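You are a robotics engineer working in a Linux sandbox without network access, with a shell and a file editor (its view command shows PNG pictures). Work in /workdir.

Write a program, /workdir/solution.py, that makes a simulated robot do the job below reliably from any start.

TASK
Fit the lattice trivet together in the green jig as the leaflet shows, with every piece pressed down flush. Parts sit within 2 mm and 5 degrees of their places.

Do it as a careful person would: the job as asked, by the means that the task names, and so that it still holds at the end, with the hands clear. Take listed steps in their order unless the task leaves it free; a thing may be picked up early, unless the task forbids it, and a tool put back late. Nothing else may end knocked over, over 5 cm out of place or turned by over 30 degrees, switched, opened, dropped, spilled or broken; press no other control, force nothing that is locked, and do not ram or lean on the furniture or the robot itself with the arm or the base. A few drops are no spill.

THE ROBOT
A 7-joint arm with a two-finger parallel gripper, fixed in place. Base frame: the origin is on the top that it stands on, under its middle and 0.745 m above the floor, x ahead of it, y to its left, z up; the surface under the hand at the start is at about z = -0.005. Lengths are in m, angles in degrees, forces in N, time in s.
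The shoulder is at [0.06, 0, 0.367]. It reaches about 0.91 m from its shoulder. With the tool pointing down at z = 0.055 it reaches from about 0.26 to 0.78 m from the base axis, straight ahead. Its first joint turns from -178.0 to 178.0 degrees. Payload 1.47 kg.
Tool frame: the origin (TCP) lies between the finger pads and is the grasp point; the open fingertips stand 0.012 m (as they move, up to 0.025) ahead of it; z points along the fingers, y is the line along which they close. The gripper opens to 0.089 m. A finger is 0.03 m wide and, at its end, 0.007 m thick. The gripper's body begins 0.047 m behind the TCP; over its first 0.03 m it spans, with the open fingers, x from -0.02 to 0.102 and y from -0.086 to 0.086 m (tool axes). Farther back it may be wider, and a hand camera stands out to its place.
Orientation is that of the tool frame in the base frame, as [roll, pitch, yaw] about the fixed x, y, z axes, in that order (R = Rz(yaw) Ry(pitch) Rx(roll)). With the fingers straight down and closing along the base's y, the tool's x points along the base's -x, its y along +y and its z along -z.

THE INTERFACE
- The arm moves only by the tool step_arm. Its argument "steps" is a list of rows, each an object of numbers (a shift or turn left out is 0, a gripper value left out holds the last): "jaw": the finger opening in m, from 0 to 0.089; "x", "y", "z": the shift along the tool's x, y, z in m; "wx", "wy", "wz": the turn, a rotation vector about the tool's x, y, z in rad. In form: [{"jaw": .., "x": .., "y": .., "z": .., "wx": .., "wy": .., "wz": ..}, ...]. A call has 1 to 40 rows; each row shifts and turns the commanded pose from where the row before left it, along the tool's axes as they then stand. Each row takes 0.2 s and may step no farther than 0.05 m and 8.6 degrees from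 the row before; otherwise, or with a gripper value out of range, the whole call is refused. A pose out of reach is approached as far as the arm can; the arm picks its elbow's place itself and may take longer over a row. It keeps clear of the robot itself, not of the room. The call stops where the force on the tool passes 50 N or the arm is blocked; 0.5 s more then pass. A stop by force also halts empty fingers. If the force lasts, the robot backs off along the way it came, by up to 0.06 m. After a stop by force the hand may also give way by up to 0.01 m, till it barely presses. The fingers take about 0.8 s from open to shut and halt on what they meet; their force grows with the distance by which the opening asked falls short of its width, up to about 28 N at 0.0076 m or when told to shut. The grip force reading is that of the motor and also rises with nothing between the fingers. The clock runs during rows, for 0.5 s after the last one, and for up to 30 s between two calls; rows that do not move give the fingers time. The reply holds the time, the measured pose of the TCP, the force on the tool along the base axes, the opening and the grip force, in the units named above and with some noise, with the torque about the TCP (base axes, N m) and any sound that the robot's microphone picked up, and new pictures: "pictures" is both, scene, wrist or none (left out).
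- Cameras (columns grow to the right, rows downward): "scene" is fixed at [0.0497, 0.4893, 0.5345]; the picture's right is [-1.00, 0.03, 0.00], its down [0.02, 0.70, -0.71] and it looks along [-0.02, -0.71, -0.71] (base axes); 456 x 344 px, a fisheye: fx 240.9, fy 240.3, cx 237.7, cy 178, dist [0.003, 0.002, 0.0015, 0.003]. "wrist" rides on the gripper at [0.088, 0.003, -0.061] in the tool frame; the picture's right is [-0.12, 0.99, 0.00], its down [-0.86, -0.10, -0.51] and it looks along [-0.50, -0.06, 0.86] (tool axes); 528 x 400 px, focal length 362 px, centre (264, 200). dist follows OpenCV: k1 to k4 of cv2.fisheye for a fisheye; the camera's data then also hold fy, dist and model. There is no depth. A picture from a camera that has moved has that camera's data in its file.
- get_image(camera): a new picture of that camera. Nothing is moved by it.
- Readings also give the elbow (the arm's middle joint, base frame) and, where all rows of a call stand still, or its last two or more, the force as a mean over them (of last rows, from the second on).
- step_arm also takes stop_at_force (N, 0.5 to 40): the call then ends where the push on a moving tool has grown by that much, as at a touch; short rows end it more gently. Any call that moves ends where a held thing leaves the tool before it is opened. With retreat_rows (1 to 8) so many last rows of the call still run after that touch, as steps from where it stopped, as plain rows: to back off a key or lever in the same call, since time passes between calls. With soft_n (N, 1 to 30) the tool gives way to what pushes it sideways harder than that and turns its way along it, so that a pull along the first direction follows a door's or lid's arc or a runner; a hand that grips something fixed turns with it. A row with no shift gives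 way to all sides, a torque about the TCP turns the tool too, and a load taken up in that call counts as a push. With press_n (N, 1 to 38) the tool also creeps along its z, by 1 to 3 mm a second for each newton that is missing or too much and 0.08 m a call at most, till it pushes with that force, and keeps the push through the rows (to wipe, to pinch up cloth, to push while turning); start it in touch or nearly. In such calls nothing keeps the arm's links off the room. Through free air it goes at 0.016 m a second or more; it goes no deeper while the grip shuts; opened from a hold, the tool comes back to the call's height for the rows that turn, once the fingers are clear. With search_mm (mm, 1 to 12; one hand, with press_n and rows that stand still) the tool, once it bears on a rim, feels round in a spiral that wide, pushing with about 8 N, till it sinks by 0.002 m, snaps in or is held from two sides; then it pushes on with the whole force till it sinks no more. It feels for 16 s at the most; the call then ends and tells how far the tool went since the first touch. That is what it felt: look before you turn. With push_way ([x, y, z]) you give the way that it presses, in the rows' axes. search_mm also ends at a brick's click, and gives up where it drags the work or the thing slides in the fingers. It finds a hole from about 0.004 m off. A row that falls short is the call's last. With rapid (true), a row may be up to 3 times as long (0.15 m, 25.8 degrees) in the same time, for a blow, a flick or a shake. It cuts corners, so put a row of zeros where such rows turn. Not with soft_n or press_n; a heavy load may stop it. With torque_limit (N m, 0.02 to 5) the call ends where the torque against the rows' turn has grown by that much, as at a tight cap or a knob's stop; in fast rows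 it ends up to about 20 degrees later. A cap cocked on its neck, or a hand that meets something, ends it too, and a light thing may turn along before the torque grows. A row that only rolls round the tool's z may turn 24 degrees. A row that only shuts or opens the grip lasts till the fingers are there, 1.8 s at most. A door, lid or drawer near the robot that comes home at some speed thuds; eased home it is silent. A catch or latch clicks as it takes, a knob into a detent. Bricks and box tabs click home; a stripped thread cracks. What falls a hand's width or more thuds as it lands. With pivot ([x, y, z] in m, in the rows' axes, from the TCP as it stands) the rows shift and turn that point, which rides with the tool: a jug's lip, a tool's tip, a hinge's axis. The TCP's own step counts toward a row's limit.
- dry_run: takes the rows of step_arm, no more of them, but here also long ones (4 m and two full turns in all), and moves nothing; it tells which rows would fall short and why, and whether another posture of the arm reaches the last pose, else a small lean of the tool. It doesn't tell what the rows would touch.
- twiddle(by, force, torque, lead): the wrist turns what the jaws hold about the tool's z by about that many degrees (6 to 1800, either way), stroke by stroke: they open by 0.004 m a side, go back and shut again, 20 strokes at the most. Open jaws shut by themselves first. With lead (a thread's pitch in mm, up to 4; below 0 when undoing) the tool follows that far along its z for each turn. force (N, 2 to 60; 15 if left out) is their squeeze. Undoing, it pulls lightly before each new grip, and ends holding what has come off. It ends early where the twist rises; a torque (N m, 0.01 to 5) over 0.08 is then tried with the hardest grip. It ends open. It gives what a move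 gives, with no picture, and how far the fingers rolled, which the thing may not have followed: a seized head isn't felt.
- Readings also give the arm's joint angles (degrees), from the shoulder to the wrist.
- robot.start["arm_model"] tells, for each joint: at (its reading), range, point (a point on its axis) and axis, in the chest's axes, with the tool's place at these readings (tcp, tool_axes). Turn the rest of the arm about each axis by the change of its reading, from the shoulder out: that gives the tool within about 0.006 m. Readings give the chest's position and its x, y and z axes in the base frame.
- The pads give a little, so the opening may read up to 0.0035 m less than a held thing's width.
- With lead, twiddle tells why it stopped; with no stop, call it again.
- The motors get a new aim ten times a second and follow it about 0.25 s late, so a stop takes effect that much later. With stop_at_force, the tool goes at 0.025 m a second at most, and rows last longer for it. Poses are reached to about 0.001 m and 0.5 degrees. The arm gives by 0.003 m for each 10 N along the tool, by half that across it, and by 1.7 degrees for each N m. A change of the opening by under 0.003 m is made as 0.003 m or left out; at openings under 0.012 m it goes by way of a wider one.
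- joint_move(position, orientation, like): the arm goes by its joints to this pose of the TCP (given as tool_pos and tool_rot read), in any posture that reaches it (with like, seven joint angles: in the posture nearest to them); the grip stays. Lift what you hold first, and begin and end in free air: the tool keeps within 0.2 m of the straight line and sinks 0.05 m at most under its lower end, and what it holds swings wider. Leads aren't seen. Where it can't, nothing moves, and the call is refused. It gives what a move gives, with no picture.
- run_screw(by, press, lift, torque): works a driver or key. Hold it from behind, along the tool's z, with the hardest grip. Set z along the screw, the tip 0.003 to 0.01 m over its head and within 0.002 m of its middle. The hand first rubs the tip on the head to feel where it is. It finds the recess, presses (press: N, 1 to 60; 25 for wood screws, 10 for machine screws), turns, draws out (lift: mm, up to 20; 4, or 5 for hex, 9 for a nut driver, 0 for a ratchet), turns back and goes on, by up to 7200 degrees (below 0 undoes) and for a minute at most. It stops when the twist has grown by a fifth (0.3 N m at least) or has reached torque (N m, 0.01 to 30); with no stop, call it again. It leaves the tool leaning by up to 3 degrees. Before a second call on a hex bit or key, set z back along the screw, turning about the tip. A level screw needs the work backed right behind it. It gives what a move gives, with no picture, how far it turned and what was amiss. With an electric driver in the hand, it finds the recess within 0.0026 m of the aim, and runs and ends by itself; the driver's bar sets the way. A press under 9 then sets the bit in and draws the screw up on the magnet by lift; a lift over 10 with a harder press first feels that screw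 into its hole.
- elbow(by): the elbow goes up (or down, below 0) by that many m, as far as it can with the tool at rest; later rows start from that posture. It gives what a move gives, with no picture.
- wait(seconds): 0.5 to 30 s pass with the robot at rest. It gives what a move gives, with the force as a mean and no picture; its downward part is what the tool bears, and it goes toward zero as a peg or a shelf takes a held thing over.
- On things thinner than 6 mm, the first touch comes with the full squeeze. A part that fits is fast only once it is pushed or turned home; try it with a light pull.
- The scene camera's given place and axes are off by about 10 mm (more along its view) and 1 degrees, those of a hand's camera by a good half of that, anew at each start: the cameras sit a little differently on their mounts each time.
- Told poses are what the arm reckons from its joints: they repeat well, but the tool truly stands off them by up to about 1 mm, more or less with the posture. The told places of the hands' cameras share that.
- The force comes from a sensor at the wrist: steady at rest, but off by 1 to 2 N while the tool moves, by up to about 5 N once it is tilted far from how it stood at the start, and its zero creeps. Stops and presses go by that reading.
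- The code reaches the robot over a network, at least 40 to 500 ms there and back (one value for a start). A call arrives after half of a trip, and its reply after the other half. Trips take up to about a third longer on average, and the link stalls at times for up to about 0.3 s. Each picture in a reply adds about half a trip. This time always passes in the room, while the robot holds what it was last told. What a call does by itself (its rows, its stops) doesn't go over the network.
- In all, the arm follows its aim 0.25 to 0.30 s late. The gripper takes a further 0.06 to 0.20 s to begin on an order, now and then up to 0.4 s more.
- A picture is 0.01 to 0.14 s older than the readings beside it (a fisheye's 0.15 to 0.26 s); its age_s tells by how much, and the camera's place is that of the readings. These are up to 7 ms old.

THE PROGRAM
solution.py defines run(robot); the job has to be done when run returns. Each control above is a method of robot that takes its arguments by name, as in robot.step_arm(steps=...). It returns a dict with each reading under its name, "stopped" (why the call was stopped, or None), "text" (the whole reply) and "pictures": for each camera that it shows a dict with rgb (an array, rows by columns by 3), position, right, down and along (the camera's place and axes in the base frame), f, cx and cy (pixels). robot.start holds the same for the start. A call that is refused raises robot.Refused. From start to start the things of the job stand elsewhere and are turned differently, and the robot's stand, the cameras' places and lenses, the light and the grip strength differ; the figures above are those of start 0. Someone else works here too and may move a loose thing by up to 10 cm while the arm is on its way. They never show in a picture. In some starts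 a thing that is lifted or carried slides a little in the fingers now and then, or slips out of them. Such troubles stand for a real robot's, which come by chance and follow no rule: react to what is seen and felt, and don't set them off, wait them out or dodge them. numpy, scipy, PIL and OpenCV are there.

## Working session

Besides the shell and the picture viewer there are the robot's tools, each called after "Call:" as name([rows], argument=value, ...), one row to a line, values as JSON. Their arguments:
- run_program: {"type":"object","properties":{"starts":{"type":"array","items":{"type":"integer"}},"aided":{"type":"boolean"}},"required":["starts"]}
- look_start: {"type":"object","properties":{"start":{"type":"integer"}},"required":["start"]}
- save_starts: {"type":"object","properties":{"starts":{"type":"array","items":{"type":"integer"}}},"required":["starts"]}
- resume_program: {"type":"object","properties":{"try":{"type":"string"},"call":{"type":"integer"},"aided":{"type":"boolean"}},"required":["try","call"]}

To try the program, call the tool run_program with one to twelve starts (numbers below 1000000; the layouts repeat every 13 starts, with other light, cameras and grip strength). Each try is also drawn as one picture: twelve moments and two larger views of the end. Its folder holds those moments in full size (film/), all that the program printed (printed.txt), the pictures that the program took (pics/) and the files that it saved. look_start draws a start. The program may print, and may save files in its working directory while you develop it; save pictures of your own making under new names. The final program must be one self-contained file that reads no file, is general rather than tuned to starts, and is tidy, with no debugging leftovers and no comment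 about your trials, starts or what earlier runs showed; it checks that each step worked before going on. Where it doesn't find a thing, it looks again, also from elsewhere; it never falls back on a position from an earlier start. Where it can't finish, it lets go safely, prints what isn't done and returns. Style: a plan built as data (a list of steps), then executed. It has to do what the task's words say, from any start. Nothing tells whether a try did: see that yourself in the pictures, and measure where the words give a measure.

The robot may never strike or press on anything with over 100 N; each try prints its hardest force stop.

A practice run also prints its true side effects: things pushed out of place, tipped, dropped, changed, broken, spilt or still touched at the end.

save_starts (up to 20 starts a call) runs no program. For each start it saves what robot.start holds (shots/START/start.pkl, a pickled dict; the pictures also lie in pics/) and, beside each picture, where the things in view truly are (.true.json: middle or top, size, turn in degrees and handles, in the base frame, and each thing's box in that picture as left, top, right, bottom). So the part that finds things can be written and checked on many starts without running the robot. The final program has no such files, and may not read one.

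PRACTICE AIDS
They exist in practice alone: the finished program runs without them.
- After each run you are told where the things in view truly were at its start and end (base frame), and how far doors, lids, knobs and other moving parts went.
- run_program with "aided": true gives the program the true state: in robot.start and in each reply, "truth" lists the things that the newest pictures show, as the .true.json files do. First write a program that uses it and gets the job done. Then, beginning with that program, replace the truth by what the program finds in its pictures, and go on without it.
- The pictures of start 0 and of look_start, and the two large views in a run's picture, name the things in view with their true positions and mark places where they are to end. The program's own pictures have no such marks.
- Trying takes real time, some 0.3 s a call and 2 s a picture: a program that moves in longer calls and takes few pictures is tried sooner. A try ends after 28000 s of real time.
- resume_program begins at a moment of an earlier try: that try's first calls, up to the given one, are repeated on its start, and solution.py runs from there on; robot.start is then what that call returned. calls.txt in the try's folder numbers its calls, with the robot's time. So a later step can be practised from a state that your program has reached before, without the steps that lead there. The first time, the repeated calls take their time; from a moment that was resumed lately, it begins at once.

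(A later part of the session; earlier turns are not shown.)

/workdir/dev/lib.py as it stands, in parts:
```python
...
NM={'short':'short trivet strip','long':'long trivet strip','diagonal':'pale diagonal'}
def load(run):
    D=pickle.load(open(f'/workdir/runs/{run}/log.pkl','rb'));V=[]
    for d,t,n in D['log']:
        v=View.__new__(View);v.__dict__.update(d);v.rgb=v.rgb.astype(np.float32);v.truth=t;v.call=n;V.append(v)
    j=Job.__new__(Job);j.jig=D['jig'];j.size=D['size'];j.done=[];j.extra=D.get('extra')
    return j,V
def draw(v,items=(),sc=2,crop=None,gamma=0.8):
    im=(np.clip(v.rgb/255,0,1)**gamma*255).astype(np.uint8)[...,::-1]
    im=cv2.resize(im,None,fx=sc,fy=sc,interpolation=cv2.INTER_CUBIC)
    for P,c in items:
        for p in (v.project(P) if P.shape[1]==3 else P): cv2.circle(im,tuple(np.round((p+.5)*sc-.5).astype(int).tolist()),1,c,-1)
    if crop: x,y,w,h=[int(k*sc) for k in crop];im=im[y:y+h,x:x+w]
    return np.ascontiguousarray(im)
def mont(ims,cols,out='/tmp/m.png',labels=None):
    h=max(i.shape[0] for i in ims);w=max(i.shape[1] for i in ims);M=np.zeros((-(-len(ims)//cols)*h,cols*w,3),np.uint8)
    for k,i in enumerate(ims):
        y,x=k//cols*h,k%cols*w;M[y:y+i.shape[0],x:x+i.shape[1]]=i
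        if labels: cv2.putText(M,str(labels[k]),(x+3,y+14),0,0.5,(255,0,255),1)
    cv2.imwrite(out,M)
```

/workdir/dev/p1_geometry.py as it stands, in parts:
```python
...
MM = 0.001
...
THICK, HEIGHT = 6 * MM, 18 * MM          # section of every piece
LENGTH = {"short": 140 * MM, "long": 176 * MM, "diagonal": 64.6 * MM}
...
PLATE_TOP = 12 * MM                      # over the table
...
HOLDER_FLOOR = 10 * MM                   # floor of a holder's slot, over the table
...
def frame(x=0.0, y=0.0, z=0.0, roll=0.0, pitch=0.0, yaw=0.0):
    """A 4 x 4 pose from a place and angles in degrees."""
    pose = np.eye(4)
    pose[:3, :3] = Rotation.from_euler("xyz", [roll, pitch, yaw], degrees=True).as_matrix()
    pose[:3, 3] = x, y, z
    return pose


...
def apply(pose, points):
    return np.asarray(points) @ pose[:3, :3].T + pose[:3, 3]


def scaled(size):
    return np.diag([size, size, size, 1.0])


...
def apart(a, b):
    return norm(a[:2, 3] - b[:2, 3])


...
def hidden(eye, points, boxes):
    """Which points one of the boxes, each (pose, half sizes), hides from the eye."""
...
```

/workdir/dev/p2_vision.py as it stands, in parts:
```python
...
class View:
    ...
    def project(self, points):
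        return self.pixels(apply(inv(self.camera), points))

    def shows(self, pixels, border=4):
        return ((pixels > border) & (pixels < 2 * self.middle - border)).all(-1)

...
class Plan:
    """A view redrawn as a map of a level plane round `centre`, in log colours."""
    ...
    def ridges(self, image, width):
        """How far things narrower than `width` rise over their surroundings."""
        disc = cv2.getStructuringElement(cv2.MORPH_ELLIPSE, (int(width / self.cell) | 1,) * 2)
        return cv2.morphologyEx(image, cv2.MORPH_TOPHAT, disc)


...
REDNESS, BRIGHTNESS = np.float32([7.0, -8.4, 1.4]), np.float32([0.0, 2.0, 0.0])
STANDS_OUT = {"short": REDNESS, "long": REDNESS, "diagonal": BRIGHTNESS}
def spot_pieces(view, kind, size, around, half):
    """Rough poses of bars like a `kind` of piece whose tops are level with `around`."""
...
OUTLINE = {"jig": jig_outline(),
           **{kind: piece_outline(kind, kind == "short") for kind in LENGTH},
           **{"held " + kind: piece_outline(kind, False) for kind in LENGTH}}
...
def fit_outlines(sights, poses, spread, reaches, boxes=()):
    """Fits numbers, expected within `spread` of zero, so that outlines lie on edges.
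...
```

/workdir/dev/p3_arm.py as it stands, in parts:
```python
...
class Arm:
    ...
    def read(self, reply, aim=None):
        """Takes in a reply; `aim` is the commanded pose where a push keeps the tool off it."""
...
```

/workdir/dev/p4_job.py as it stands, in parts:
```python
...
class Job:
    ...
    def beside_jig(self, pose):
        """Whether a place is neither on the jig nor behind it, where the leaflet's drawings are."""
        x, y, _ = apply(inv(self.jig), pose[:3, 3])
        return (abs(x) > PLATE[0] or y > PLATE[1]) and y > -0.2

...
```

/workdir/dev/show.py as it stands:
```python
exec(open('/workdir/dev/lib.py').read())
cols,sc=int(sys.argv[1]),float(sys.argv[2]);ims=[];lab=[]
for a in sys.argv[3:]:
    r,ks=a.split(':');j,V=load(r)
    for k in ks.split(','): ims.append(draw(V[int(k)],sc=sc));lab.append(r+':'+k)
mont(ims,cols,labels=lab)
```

View /tmp/m.png

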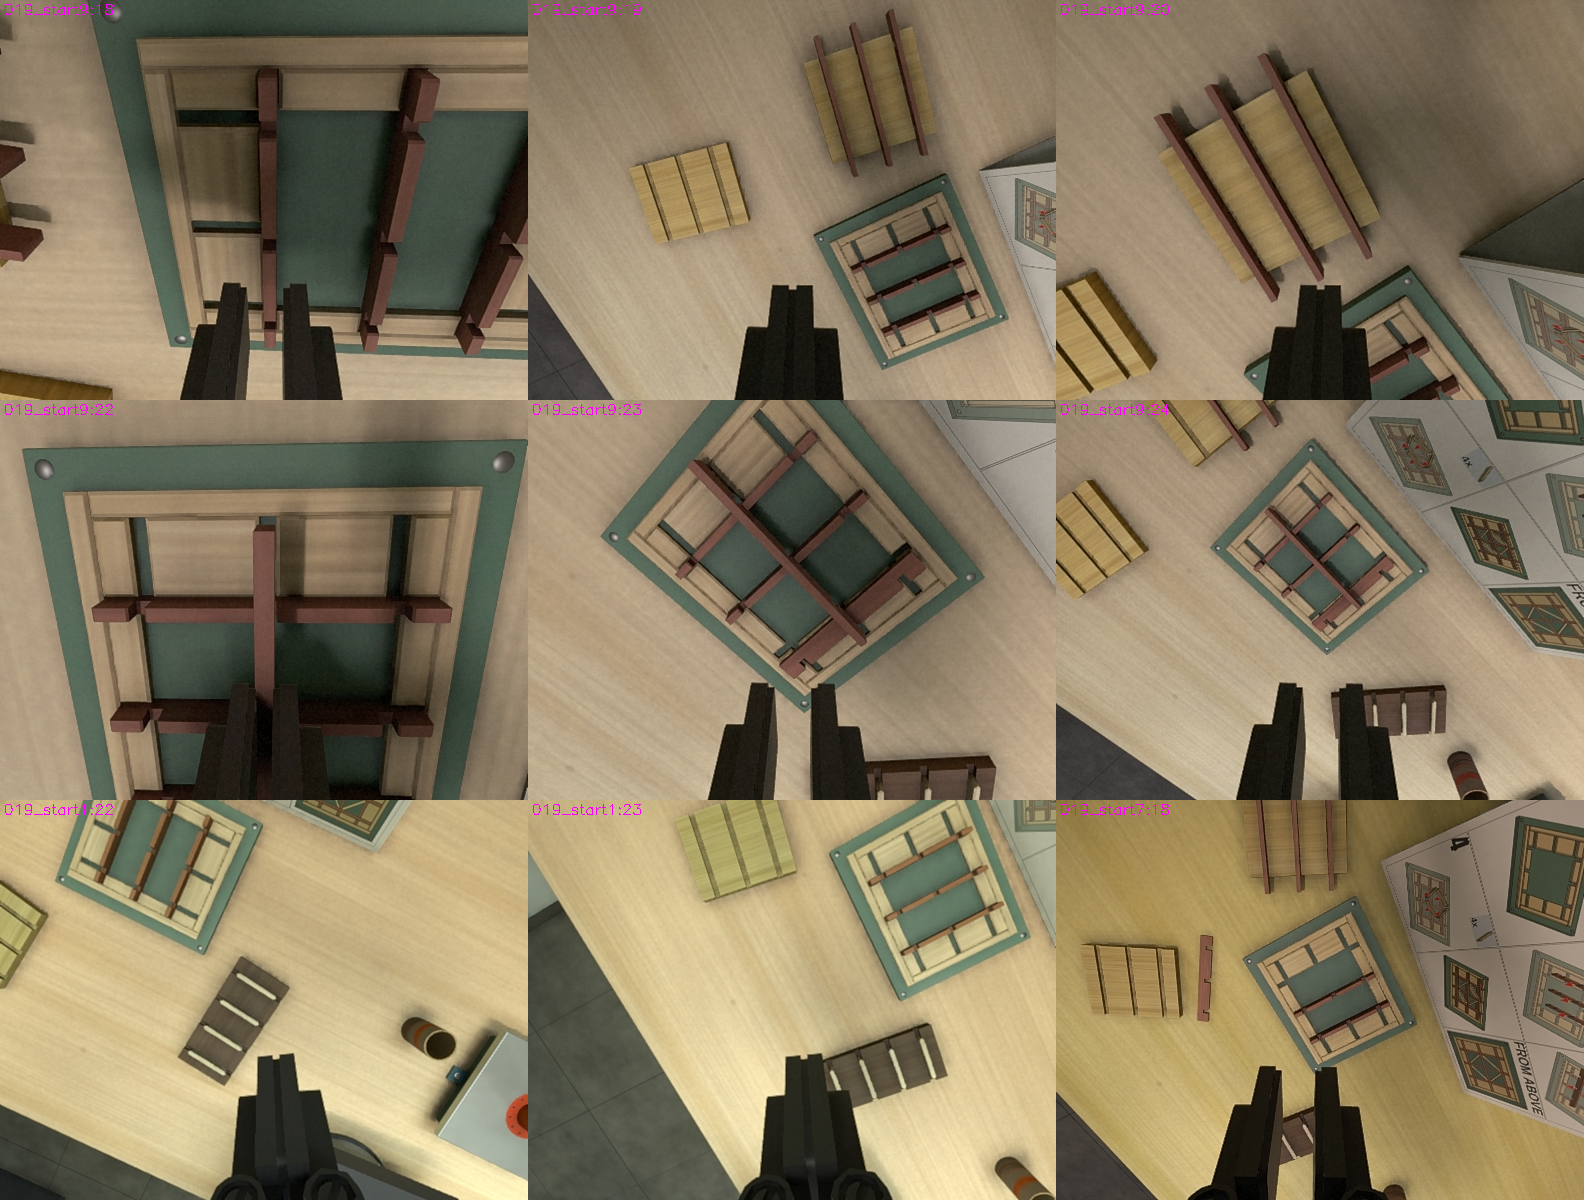

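```bash
cd /workdir; cat > dev/st.py <<'EOF'
import sys,re,glob
for pat in sys.argv[1:]:
  for f in sorted(glob.glob(f'/workdir/runs/{pat}/out.txt')):
    s='';
    for l in open(f):
        if l.startswith('====='): s+=' | '+l.split()[1][0]
        m=re.search(r'in_hand.*TRUE \[ *(\S+) +(\S+)',l)
        if m: s+='(%s,%s)'%m.groups()
        m=re.search(r'lower insert \S+ left (\S+)',l)
        if m: s+=' '+m[1]
    print(f.split('/')[-2],s[:330])
EOF
python3 dev/st.py '018*' '019*'; grep -h "in_hand held long" runs/01[89]*/out.txt | cut -c28-130;  grep -h -B3 -A2 "!!" runs/019_start{5,8,10,12}/out.txt | cut -c1-200
```

```text
018_start0  | s(0.3,0.4) -0.1 | s(-0.4,-0.4) -0.4 | s(1.,0.2) -0.2 | l
018_start1  | s(-0.,0.2) -0.2 | s(0.2,0.6) 1.7 | s(-0.4,0.6) 0.2 | l(0.,0.1) -0.2 | l(-0.1,0.8) 0.0 | l
018_start2  | s(0.2,-0.5) 2.7 | s(-0.2,-0.9) -0.1 | s(0.,-1.1) -0.2 | l(-0.8,-0.1) -0.2 | l(-1.7,0.2) 1.2 | l(-1.2,0.7) 0.4 | d(-0.9,0.7) 1.0 | d(-1.3,0.3) 1.4 | d(-1.3,0.4) 1.6 | d(-1.5,0.1) 1.5
018_start3  | s(0.4,0.4) 4.6 3.9 4.6 -0.0 | s(1.,0.3) -0.3 | s(0.8,0.1) 4.7 -0.0 | l(-0.4,0.4) 0.3 | l(-0.2,0.) 0.6 | l(0.3,-0.9) 0.1 | d(-0.3,0.1) 0.2 | d(0.4,-0.5) 0.4 | d(-0.2,-0.4) 0.5 | d(-0.2,0.6) 0.2
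018_start4  | s(0.,0.3) 0.1 | s(0.2,-0.2) 4.0 4.3 4.4 -0.5 | s
018_start5  | s
019_start0  | s(-0.2,-0.3) 2.4 | s(0.1,0.) -0.3 | s(-0.3,-0.) 0.2 | l(-0.4,0.) 8.7 0.3 | l(-0.6,-0.6) 2.5 | l(-0.9,0.2) 12.8 12.6 1.6 | d(-0.1,-0.3) 0.9 | d(-0.3,0.) 0.6 | d(-0.8,0.1) 18.0 1.0 | d(-0.3,-0.5) 1.3
019_start1  | s(0.3,1.) 1.6 | s(0.1,1.1) -0.2 | s(0.1,0.3) -0.2 | l
019_start10  | s(0.4,-0.1) 1.4 | s(1.6,0.3) -0.5 | s(0.7,-0.3) -0.6 | l(0.2,-0.2) -0.4 | l(-0.1,-0.6) 0.9 | l(0.3,-0.6) 0.9 | d(-0.6,-0.9) 0.5 | d(-0.9,-0.6) 20.2 20.9 3.1 | d(0.2,-0.7) 0.5 | d(-0.5,-0.5) 18.3 19.0 0.6
019_start11  | s(0.7,-0.1) -0.4 | s(0.1,-0.8) 4.5 4.4 2.3 | s
019_start12  | s(-0.5,-0.) 0.1 | s(-0.6,0.6) -0.5 | s(-0.9,0.3) 1.5 | l(0.1,0.) 8.1 0.1 | l(-1.1,0.4) 0.2 | l(-0.7,-0.2) 7.4 8.0 -0.3 | d(-1.6,-0.) 20.4 20.8 20.6 20.3 20.0 20.1 19.8 19.7 3.5 | d(-0.3,-0.7) 0.8 | d(-0.2,-0.5) 0.4 | d(-0.4,0.2) 17.3 17.9 17.1 18.0 0.4
019_start5  | s(-0.4,-1.7) -0.1 | s(0.2,-1.6) 3.3 3.8 3.3 -0.8 | s(-0.2,-1.7) -0.2 | l(-1.1,1.1) 7.4 -0.4 | l(0.9,0.5) 16.7 -0.8 | l | d(-0.1,0.3) 0.8 | d(-0.7,-0.5) 0.3 | d(-0.9,-0.4) 17.1 17.1 0.3 | d(-0.4,-0.4) 0.8
019_start6  | s
019_start7  | s(-0.5,1.3) 0.3 | s(-0.,1.1) 0.0 | s
019_start8  | s(0.3,-0.2) 0.2 | s(0.8,0.5) -0.1 | s(0.9,0.8) -0.2 | l(-0.6,-0.1) 0.3 | l(-0.,-0.4) 0.6 | l(-0.3,-0.6) 0.7 | d(-0.2,-0.7) 0.7 | d(0.3,-0.2) 0.8 | d(0.4,-0.) 0.6 | d(-0.1,-0.7) 0.7
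019_start9  | s(-0.6,-0.) 2.4 | s(-0.1,-0.3) 0.6 | s(-0.1,-0.1) 0.2 | l(1.6,-0.) 8.4 7.9 9.5 9.3 9.4 9.3 5.8 9.5 9.5 8.9 9.4 9.6 9.6 9.5 9.3 16.5 9.3 16.5 11.0 18.9 10.8
 [ 0.    0.06  0.    0.   -0.04] sup 0.88 ends 0.00 n 52 TRUE [0.  0.1 0.1] yaw -0 tilt 0
 [ 0.01  0.06  0.    0.   -0.08] sup 0.98 ends 0.00 n 52 TRUE [-0.1  0.8  0.5] yaw 0 tilt 1
 [ 0.07 -0.24  0.    0.    0.17] sup 0.72 ends 1.00 n 36 TRUE [-0.8 -0.1 -0.1] yaw -1 tilt 0
 [ 0.01 -0.02  0.    0.   -0.17] sup 0.50 ends 0.00 n 42 TRUE [-1.7  0.2 -0.5] yaw -0 tilt 0
 [ 0.    0.02  0.    0.   -0.04] sup 0.62 ends 0.00 n 40 TRUE [-1.2  0.7 -0.6] yaw -0 tilt 0
 [ 0.01  0.01  0.    0.   -0.04] sup 0.52 ends 0.00 n 61 TRUE [-0.4  0.4  0.2] yaw 0 tilt 0
 [ 0.01 -0.01  0.    0.    0.06] sup 0.51 ends 0.00 n 59 TRUE [-0.2  0.   0.4] yaw 0 tilt 1
 [ 0.02  0.15  0.    0.   -0.12] sup 0.69 ends 0.00 n 64 TRUE [ 0.3 -0.9  0.5] yaw 0 tilt 0
 [0.88 0.11 0.   0.   0.03] sup 0.91 ends 1.00 n 34 TRUE [-0.4  0.   0.7] yaw 0 tilt 0
 [ 0.01  0.18  0.    0.   -0.05] sup 0.81 ends 0.00 n 48 TRUE [-0.6 -0.6  1.2] yaw 1 tilt 0
 [0.   0.06 0.   0.   0.07] sup 0.79 ends 0.00 n 48 TRUE [-0.9  0.2 -3.9] yaw 0 tilt 5
 [ 0.01 -0.22  0.    0.    0.08] sup 0.82 ends 0.00 n 51 TRUE [ 0.2 -0.2 -0.2] yaw 0 tilt 0
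 [0.   0.01 0.   0.   0.11] sup 0.65 ends 0.00 n 49 TRUE [-0.1 -0.6 -0.3] yaw -1 tilt 0
 [-0.01  0.05  0.    0.    0.28] sup 0.88 ends 0.00 n 50 TRUE [ 0.3 -0.6 -1.9] yaw -1 tilt 2
 [-0.02  0.04  0.    0.    0.19] sup 0.86 ends 1.00 n 36 TRUE [0.1 0.  0.4] yaw 0 tilt 0
 [ 0.52 -0.08  0.    0.    0.24] sup 0.89 ends 1.00 n 36 TRUE [-1.1  0.4  0.7] yaw -1 tilt 1
 [-0.   -0.01  0.    0.   -0.08] sup 0.82 ends 0.00 n 60 TRUE [-0.7 -0.2  0.7] yaw -0 tilt 1
 [-0.13  0.01  0.    0.    0.28] sup 1.00 ends 1.00 n 34 TRUE [-1.1  1.1 -0.4] yaw -0 tilt 0
 [-1.29  0.12  0.    0.    0.14] sup 0.97 ends 1.00 n 32 TRUE [0.9 0.5 0.7] yaw -0 tilt 1
 [ 0.01 -0.12  0.    0.    0.08] sup 0.69 ends 0.00 n 49 TRUE [-0.6 -0.1  0.5] yaw -1 tilt 1
 [ 0.04 -0.31 -0.    0.    0.22] sup 0.59 ends 0.00 n 49 TRUE [-0.  -0.4  0.7] yaw -1 tilt 1
 [ 0.01 -0.17  0.    0.    0.06] sup 0.67 ends 0.00 n 49 TRUE [-0.3 -0.6  1.1] yaw -1 tilt 1
 [-1.92  0.13  0.    0.   -0.08] sup 0.94 ends 1.00 n 35 TRUE [ 1.6 -0.   0.8] yaw 0 tilt 0
  lower insert 4.5 left -0.8 off [0.45 0.49] F [-0.75 -0.42  6.  ] T [-0.03  0.21  0.  ] call 91
 view 15 call 95 t 147.4 [-3.7, 44.3, -36.0, 107.4, 39.6, 40.9, 20.4]
  measure seated short [ 0.59  0.32 -0.06 -0.19  0.32] sup 0.93 ends 0.75 n 112 TRUE [-0.3 -1.2 -0.8] yaw 0 tilt 0
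   !! 98 stopped in row 6: the force on the tool passed its limit at 50 N (the readings are from after the stop); the commanded pose is now the measured one
  press 20 -0.2 call 99
===== short strip 3 call 99
--
  lower insert 4.5 left 0.7 off [ 0.69 -0.43] F [-0.35  1.35  4.6 ] T [-0.07  0.12  0.05] call 217
 view 31 call 221 t 324.6 [-46.6, 27.9, 13.2, 130.5, 7.6, 12.8, -49.3]
  measure seated long [ 1.31  0.12  0.44 -0.08 -0.03] sup 1.00 ends 1.00 n 107 TRUE [-0.2 -0.6 -0.4] yaw 0 tilt 0
   !! 224 stopped in row 8: the force on the tool passed its limit at 50 N (the readings are from after the stop); the commanded pose is now the measured one
  press 20 0.4 call 225
  press 20 -0.0 call 228
--
 view 33 call 230 t 448.7 [-82.0, 34.9, 37.2, 131.2, -35.6, 12.0, -19.3]
  measure seated long [-0.21 -0.19  0.4  -0.22 -0.1 ] sup 1.00 ends 1.00 n 88 TRUE [ 0.5 -0.4 -0.5] yaw 0 tilt 0
  press 20 -0.2 call 234
   !! 236 stopped in row 5: the force on the tool passed its limit at 50 N (the readings are from after the stop); the commanded pose is now the measured one
  press 20 -0.0 call 237
  press 20 -0.1 call 240
--
  lower insert 4.5 left 0.2 off [ 0.48 -0.27] F [-1.21  1.11  5.6 ] T [-0.01  0.22  0.06] call 188
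 view 27 call 192 t 297.2 [-77.7, 44.6, 41.0, 117.7, -44.8, 20.7, -12.0]
  measure seated long [-0.13 -0.12  0.02 -0.07 -0.23] sup 1.00 ends 1.00 n 81 TRUE [-0.1  0.  -0.1] yaw -0 tilt 0
   !! 195 stopped in row 8: the force on the tool passed its limit at 50 N (the readings are from after the stop); the commanded pose is now the measured one
  press 20 0.0 call 196
  press 20 0.0 call 199
--
  measure seated long [-0.44  0.49 -0.14  0.21 -0.04] sup 0.97 ends 1.00 n 112 TRUE [0.1 0.1 0. ] yaw -0 tilt 0
  press 20 -0.1 call 262
  press 20 0.0 call 265
   !! 267 stopped in row 8: the force on the tool passed its limit at 50 N (the readings are from after the stop); the commanded pose is now the measured one
  press 20 -0.1 call 268
===== diagonal 1 call 268
```

```bash
cd /workdir; cat > dev/st2.py <<'EOF'
import sys,re,glob
R={}
for pat in sys.argv[1:]:
  for f in sorted(glob.glob(f'/workdir/runs/{pat}/out.txt')):
    for l in open(f):
        m=re.search(r'view (\d+)',l)
        if m: v=m[1]
        m=re.search(r'in_hand held (\w+) \[ *(\S+).*ends (\S+).*TRUE \[ *(\S+) +(\S+) +([-\d.]+).*tilt (\S+)',l)
        if m: cur=[f.split('/')[-2][1:].replace('start','')+':'+v,*map(float,m.groups()[1:])];R.setdefault(m[1],[]).append(cur)
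        m=re.search(r'lower insert \S+ left (\S+)',l)
        if m: cur.append(float(m[1]))
for k in ('short','diagonal'):
    print(k)
    for c in sorted(R[k],key=lambda c:c[-1]): print('%s dx %.1f tx %.1f n%d L%.1f;'%(c[0],c[1],c[3],len(c)-7,c[-1]),end=' ')
    print()
EOF
python3 dev/st2.py '018*' '019*'; cat > /tmp/a.py <<'EOF'
exec(open('/workdir/dev/lib.py').read())
ims=[]
for r,k in (('019_start9',22),('019_start5',27)):
    j,V=load(r);ims.append(draw(V[k],sc=5,crop=(220,100,90,70)))
mont(ims,2)
EOF
python3 /tmp/a.py
```

```text
short
19_5:14 dx -0.1 tx 0.2 n4 L-0.8; 19_10:19 dx 0.4 tx 0.7 n1 L-0.6; 18_4:13 dx 0.4 tx 0.2 n4 L-0.5; 19_10:13 dx 0.5 tx 1.6 n1 L-0.5; 19_12:13 dx 0.6 tx -0.6 n1 L-0.5; 18_0:14 dx -0.2 tx -0.4 n1 L-0.4; 19_11:9 dx 0.0 tx 0.7 n1 L-0.4; 18_3:13 dx 0.1 tx 1.0 n1 L-0.3; 19_0:14 dx -0.2 tx 0.1 n1 L-0.3; 18_0:18 dx -0.2 tx 1.0 n1 L-0.2; 18_1:10 dx 0.3 tx -0.0 n1 L-0.2; 18_2:17 dx 0.1 tx 0.0 n1 L-0.2; 19_1:14 dx 0.3 tx 0.1 n1 L-0.2; 19_1:18 dx 0.5 tx 0.1 n1 L-0.2; 19_5:18 dx -0.2 tx -0.2 n1 L-0.2; 19_8:17 dx 0.1 tx 0.9 n1 L-0.2; 18_0:10 dx 0.0 tx 0.3 n1 L-0.1; 18_2:13 dx 0.3 tx -0.2 n1 L-0.1; 19_5:10 dx -0.2 tx -0.4 n1 L-0.1; 19_8:13 dx -0.2 tx 0.8 n1 L-0.1; 18_3:9 dx -0.3 tx 0.4 n4 L-0.0; 18_3:17 dx 0.0 tx 0.8 n2 L-0.0; 19_7:13 dx 0.6 tx -0.0 n1 L0.0; 18_4:9 dx 0.5 tx 0.0 n1 L0.1; 19_12:9 dx 0.7 tx -0.5 n1 L0.1; 18_1:18 dx 0.2 tx -0.4 n1 L0.2; 19_0:18 dx -0.3 tx -0.3 n1 L0.2; 19_8:9 dx -0.2 tx 0.3 n1 L0.2; 19_9:17 dx 0.1 tx -0.1 n1 L0.2; 19_7:9 dx 0.2 tx -0.5 n1 L0.3; 19_9:13 dx 0.1 tx -0.1 n1 L0.6; 19_10:9 dx 0.5 tx 0.4 n1 L1.4; 19_12:17 dx 0.4 tx -0.9 n1 L1.5; 19_1:10 dx 1.3 tx 0.3 n1 L1.6; 18_1:14 dx 0.2 tx 0.2 n1 L1.7; 19_11:13 dx -0.0 tx 0.1 n3 L2.3; 19_0:10 dx 0.5 tx -0.2 n1 L2.4; 19_9:9 dx 0.7 tx -0.6 n1 L2.4; 18_2:9 dx 0.0 tx 0.2 n1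 L2.7; 
diagonal
18_3:36 dx 0.1 tx -0.3 n1 L0.2; 18_3:48 dx -0.1 tx -0.2 n1 L0.2; 19_5:46 dx -0.3 tx -0.7 n1 L0.3; 19_5:50 dx 0.1 tx -0.9 n3 L0.3; 18_3:40 dx -0.5 tx 0.4 n1 L0.4; 19_12:44 dx -0.3 tx -0.2 n1 L0.4; 19_12:48 dx -0.1 tx -0.4 n5 L0.4; 18_3:44 dx 0.1 tx -0.2 n1 L0.5; 19_10:38 dx 0.5 tx -0.6 n1 L0.5; 19_10:46 dx 0.2 tx 0.2 n1 L0.5; 19_0:41 dx -0.4 tx -0.3 n1 L0.6; 19_10:50 dx 0.2 tx -0.5 n3 L0.6; 19_8:45 dx -0.5 tx 0.4 n1 L0.6; 19_8:37 dx -0.5 tx -0.2 n1 L0.7; 19_8:49 dx -0.1 tx -0.1 n1 L0.7; 19_12:40 dx -0.4 tx -0.3 n1 L0.8; 19_5:42 dx -0.1 tx -0.1 n1 L0.8; 19_5:58 dx -0.1 tx -0.4 n1 L0.8; 19_8:41 dx -0.5 tx 0.3 n1 L0.8; 19_0:37 dx -0.4 tx -0.1 n1 L0.9; 18_2:36 dx -0.6 tx -0.9 n1 L1.0; 19_0:45 dx -0.2 tx -0.8 n2 L1.0; 19_0:49 dx -0.3 tx -0.3 n1 L1.3; 18_2:40 dx -0.3 tx -1.3 n1 L1.4; 18_2:51 dx 0.0 tx -1.5 n1 L1.5; 18_2:44 dx -0.2 tx -1.3 n1 L1.6; 19_10:42 dx 1.9 tx -0.9 n3 L3.1; 19_12:36 dx 1.1 tx -1.6 n9 L3.5; 
```

View /tmp/m.png

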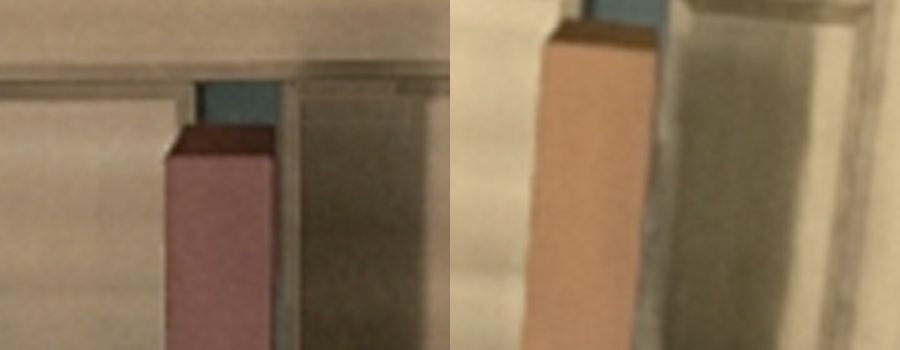

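```bash
cd /workdir; cat > /tmp/a.py <<'EOF'
exec(open('/workdir/dev/lib.py').read())
import re
S=pickle.load(open('shots/0/start.pkl','rb'))
print(S['arm_model'] if not isinstance(S['arm_model'],dict) else [j['range'] for j in S['arm_model']['joints']])
R={}
for f in glob.glob('runs/01[89]*/out.txt'):
    for l in open(f):
        m=re.search(r'seated (\w+) .*sup (\S+) ends (\S+) n (\d+) TRUE \[ *(\S+) +(\S+)',l)
        if m and abs(float(m[6]))<3 and abs(float(m[5]))<3: R.setdefault(m[1],[]).append((float(m[2]),float(m[3]),int(m[4])))
for k in R: print(k,sorted(R[k])[:8],np.median(R[k],0))
for r,k,kind in (('019_start5',29,'long'),('019_start11',15,'short'),('019_start1',21,'long')):
    j,V=load(r);v=V[k]
    level=j.jig[2,3]+(HOLDER_FLOOR+HEIGHT-PLATE_TOP)*j.size
    c=v.camera[:3,3]+v.camera[:3,2]*(level-v.camera[2,3])/v.camera[2,2]
    print(r,[(round(float(s),2),(p[:2,3]*1e3).round()) for s,p in spot_pieces(v,kind,j.size,frame(*c),.22)])
j,V=load('019_start6')
for k in (2,3,4,5,6,7,8,10):
    v=V[k];f=fit_outlines([(v,'jig')],lambda x:[inv(v.told@pickle.load(open('runs/019_start6/log.pkl','rb'))['error'] if 0 else v.camera)@j.jig@frame(*x[:3]*MM,yaw=x[3])@scaled(j.size)],(5,5,.1,1),(7,4,2,1));print(k,f.values,f.support)
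EOF
OMP_NUM_THREADS=1 python3 /tmp/a.py; python3 dev/show.py 3 1 019_start1:21,27,28
```

```text
Traceback (most recent call last):
  File "/tmp/a.py", line 4, in <module>
    print(S['arm_model'] if not isinstance(S['arm_model'],dict) else [j['range'] for j in S['arm_model']['joints']])
                                                                                          ~~~~~~~~~~~~~~^^^^^^^^^^
KeyError: 'joints'
```

View /tmp/m.png

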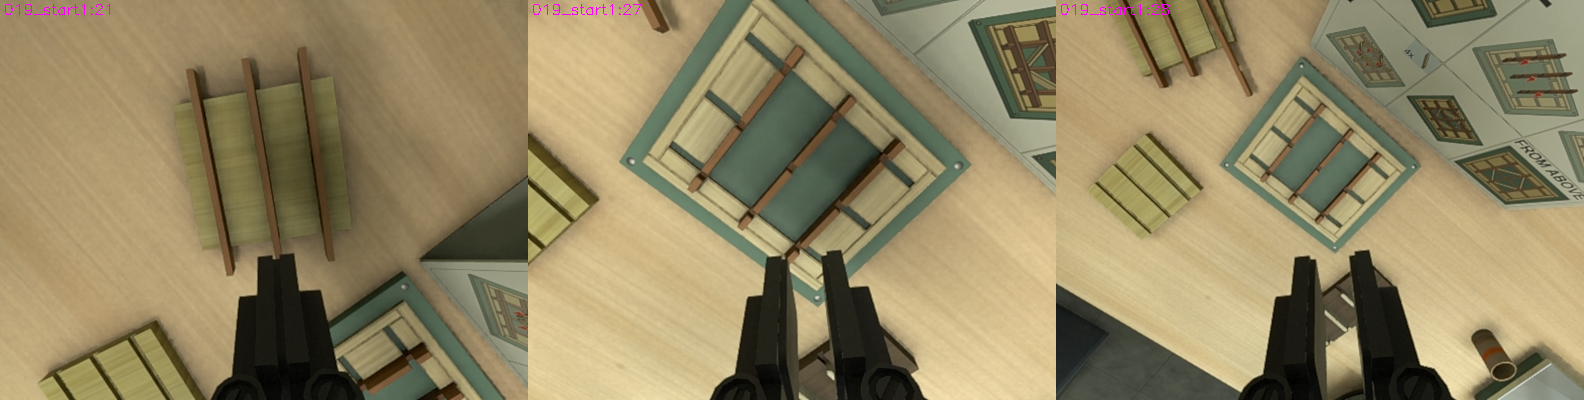

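```bash
cd /workdir; sed -i "s/^print(S\['arm_model'\].*/print(str(S['arm_model'])[:1200])/" /tmp/a.py; OMP_NUM_THREADS=1 python3 /tmp/a.py
```

```text
{'at': [-63.99, 38.38, 85.89, 119.76, -43.25, 64.64, -137.29], 'range': [[-175.0, 175.0], [-116.0, 118.0], [-175.0, 175.0], [-3.0, 181.0], [-175.0, 175.0], [-95.0, 178.0], [-175.0, 175.0]], 'point': [[0.06, 0.0, 0.0], [0.06, 0.0, 0.0], [0.1398, -0.1635, 0.2297], [0.1881, -0.1432, 0.2274], [0.4694, 0.0441, 0.1319], [0.4694, 0.0441, 0.1319], [0.5253, 0.0956, 0.035]], 'axis': [[0.0, 0.0, 1.0], [0.8987, 0.4385, 0.0], [0.2722, -0.558, 0.7839], [-0.2785, 0.7341, 0.6193], [0.6644, 0.6129, -0.4278], [-0.6781, 0.735, -0.0002], [0.0006, 0.0003, -1.0]], 'slides': [False, False, False, False, False, False, False], 'tcp': [0.5254, 0.0957, -0.1148], 'tool_axes': [[-1.0, 0.0003, -0.0006], [0.0003, 1.0, 0.0003], [0.0006, 0.0003, -1.0]]}
short [(0.83, 0.66, 107), (0.84, 0.69, 95), (0.86, 0.62, 95), (0.89, 0.66, 96), (0.89, 0.82, 99), (0.9, 0.66, 112), (0.9, 0.84, 112), (0.91, 0.72, 112)] [  0.96   0.84 112.  ]
long [(0.97, 1.0, 112), (0.99, 1.0, 115), (1.0, 1.0, 72), (1.0, 1.0, 81), (1.0, 1.0, 82), (1.0, 1.0, 88), (1.0, 1.0, 91), (1.0, 1.0, 92)] [  1.   1. 104.]
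diagonal [(0.56, 0.62, 61), (0.56, 0.88, 66), (0.59, 0.38, 66), (0.64, 0.92, 72), (0.66, 1.0, 67), (0.67, 0.75, 76), (0.69, 1.0, 67), (0.71, 0.81, 76)] [ 0.76  0.9  67.  ]
019_start5 [(0.56, array([ 555., -416.])), (0.56, array([ 734., -354.])), (0.46, array([ 497., -378.]))]
019_start11 [(0.58, array([690., -39.])), (0.51, array([ 495., -243.])), (0.47, array([ 441., -267.]))]
019_start1 [(0.65, array([ 761., -450.])), (0.62, array([ 733., -486.])), (0.57, array([ 709., -525.])), (0.49, array([ 481., -513.]))]
2 [-0.91 -2.84 -0.2  -0.1 ] 1.0
3 [-0.79 -2.4  -0.91 -0.09] 0.9911764705882353
4 [-2.57  1.34  0.25 -0.03] 0.5335689045936396
5 [-1.15 -1.05 -0.56 -0.05] 0.9426751592356688
6 [ 1.37 -1.6  -0.35 -0.18] 0.5257731958762887
7 [ 1.81 -1.83  0.03  0.01] 1.0
8 [ 2.21 -0.96 -0.02  0.01] 1.0
10 [ 0.25  0.   -0.28 -0.01] 1.0
```

```bash
cd /workdir; cat > dev/t7.py <<'EOF'
exec(open('/workdir/dev/lib.py').read())
import re
def sets(pat):
  for f in sorted(glob.glob(f'runs/{pat}/out.txt')):
    r=f.split('/')[1];j,V=load(r);kind=None;n={}
    for l in open(f):
        if l.startswith('====='): kind=l.split()[1]
        m=re.match(r' view (\d+)',l)
        if m and kind:
            v=V[int(m[1])];h=v.camera[2,3]
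            if h<0.2: continue
            tr=[t for t in v.truth if t['name']==NM[kind] and t['tilt']<3 and j.beside_jig(frame(*t['centre']))]
            vis=[]
            for t in tr:
                P=apply(frame(*t['centre'],yaw=t['yaw']),[[x*LENGTH[kind]*.5,0,0] for x in (-1,0,1)])
                vis.append(v.shows(v.project(P)).all() and not hidden(v.camera[:3,3],P,v.fingers).any())
            if any(vis) and kind!='diagonal': yield (r,int(m[1])),j,v,kind,tr,vis
if __name__=='__main__':
  S=list(sets('01[89]*'));print(len(S))
  for a,b in eval(sys.argv[1]):
    STANDS_OUT['short']=STANDS_OUT['long']=np.float32(a*REDNESS+[0,-b,0]);T=[];F=[]
    for tag,j,v,kind,tr,vis in S:
        level=j.jig[2,3]+(HOLDER_FLOOR+HEIGHT-PLATE_TOP)*j.size
        c=np.mean([t['centre'] for t in tr],0);fo=spot_pieces(v,kind,j.size,frame(*c[:2],level),.17)
        for t,w in zip(tr,vis):
            if not w: continue
            p=frame(*t['centre'],yaw=t['yaw']);m=[(s,abs((inv(p)@q)[0,3])*1e3) for s,q in fo if apart(p,q)<.035]
            T.append(m[0] if m else (0,99))
        for s,q in fo:
            if j.beside_jig(q) and all(abs(apply(inv(frame(*t['centre'],yaw=t['yaw'])),q[:3,3])[1])>.012 for t in v.truth if 'trivet' in t['name']): F.append(s)
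    T=np.array(T);print(a,b,'true',np.percentile(T[:,0],[0,2,10,50]),'err',np.percentile(T[:,1],[50,90,97,100]),'false',len(F),np.sort(F)[-4:],flush=True)
EOF
export OMP_NUM_THREADS=1; python3 dev/t7.py "[(1,0),(1.5,0),(1,0.5),(1.5,0.5)]" > /tmp/o1 & python3 dev/t7.py "[(1,1),(0.7,0.7),(0.5,1),(0.7,1.5)]" > /tmp/o2; wait; cat /tmp/o1 /tmp/o2
```

```text
101
1 0 true [0.55 0.56 0.68 0.88] err [0.8  1.82 3.13 5.02] false 44 [0.56 0.58 0.59 0.59]
1.5 0 true [0.81 0.82 0.88 0.98] err [0.81 1.82 3.03 5.02] false 119 [0.6  0.6  0.62 0.62]
1 0.5 true [0.72 0.78 0.83 0.95] err [0.84 1.95 3.14 5.02] false 55 [0.52 0.54 0.54 0.58]
1.5 0.5 true [0.87 0.88 0.92 1.  ] err [0.8  1.82 3.03 5.02] false 127 [0.61 0.62 0.62 0.62]
101
1 1 true [0.85 0.87 0.9  0.99] err [0.89 2.1  3.14 5.51] false 88 [0.55 0.56 0.56 0.62]
0.7 0.7 true [0.6  0.62 0.72 0.89] err [0.81 1.82 2.69 5.51] false 23 [0.48 0.49 0.5  0.53]
0.5 1 true [0.52 0.57 0.64 0.84] err [0.83 2.08 3.44 5.51] false 29 [0.49 0.5  0.5  0.57]
0.7 1.5 true [0.83 0.85 0.9  1.  ] err [0.89 1.96 3.1  5.51] false 108 [0.57 0.6  0.63 0.64]
```

```bash
cd /workdir; cat > /tmp/a.py <<'EOF'
exec(open('/workdir/dev/lib.py').read())
j,V=load('019_start1');ims=[]
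STANDS_OUT['long']=np.float32(REDNESS+[0,-1,0])
for k in (21,25):
    v=V[k];level=j.jig[2,3]+(HOLDER_FLOOR+HEIGHT-PLATE_TOP)*j.size
    fo=spot_pieces(v,'long',j.size,frame(.717,-.474,level),.17)
    print([(round(float(s),2),(p[:2,3]*1e3).round()) for s,p in fo])
    ims.append(draw(v,[(apply(p@scaled(j.size),OUTLINE['long'][0]),(255,0,0)) for s,p in fo[:3]],sc=1))
    plan=Plan(v,frame(.717,-.474,level-.006),.17,1.5*MM);b=np.clip(plan.ridges(plan.log@STANDS_OUT['long'],.028)-.4,0,1)
    ims.append(cv2.resize(np.uint8(np.dstack([b*255,b*255,255*~plan.valid])),(400,400)))
mont(ims,4)
EOF
OMP_NUM_THREADS=1 python3 /tmp/a.py
```

```text
[(0.73, array([ 741., -437.])), (0.7, array([ 708., -524.])), (0.68, array([ 733., -488.])), (0.51, array([ 882., -482.]))]
[(1.03, array([ 691., -513.])), (0.7, array([ 735., -486.])), (0.67, array([ 760., -449.])), (0.54, array([ 547., -471.])), (0.46, array([ 882., -480.]))]
```

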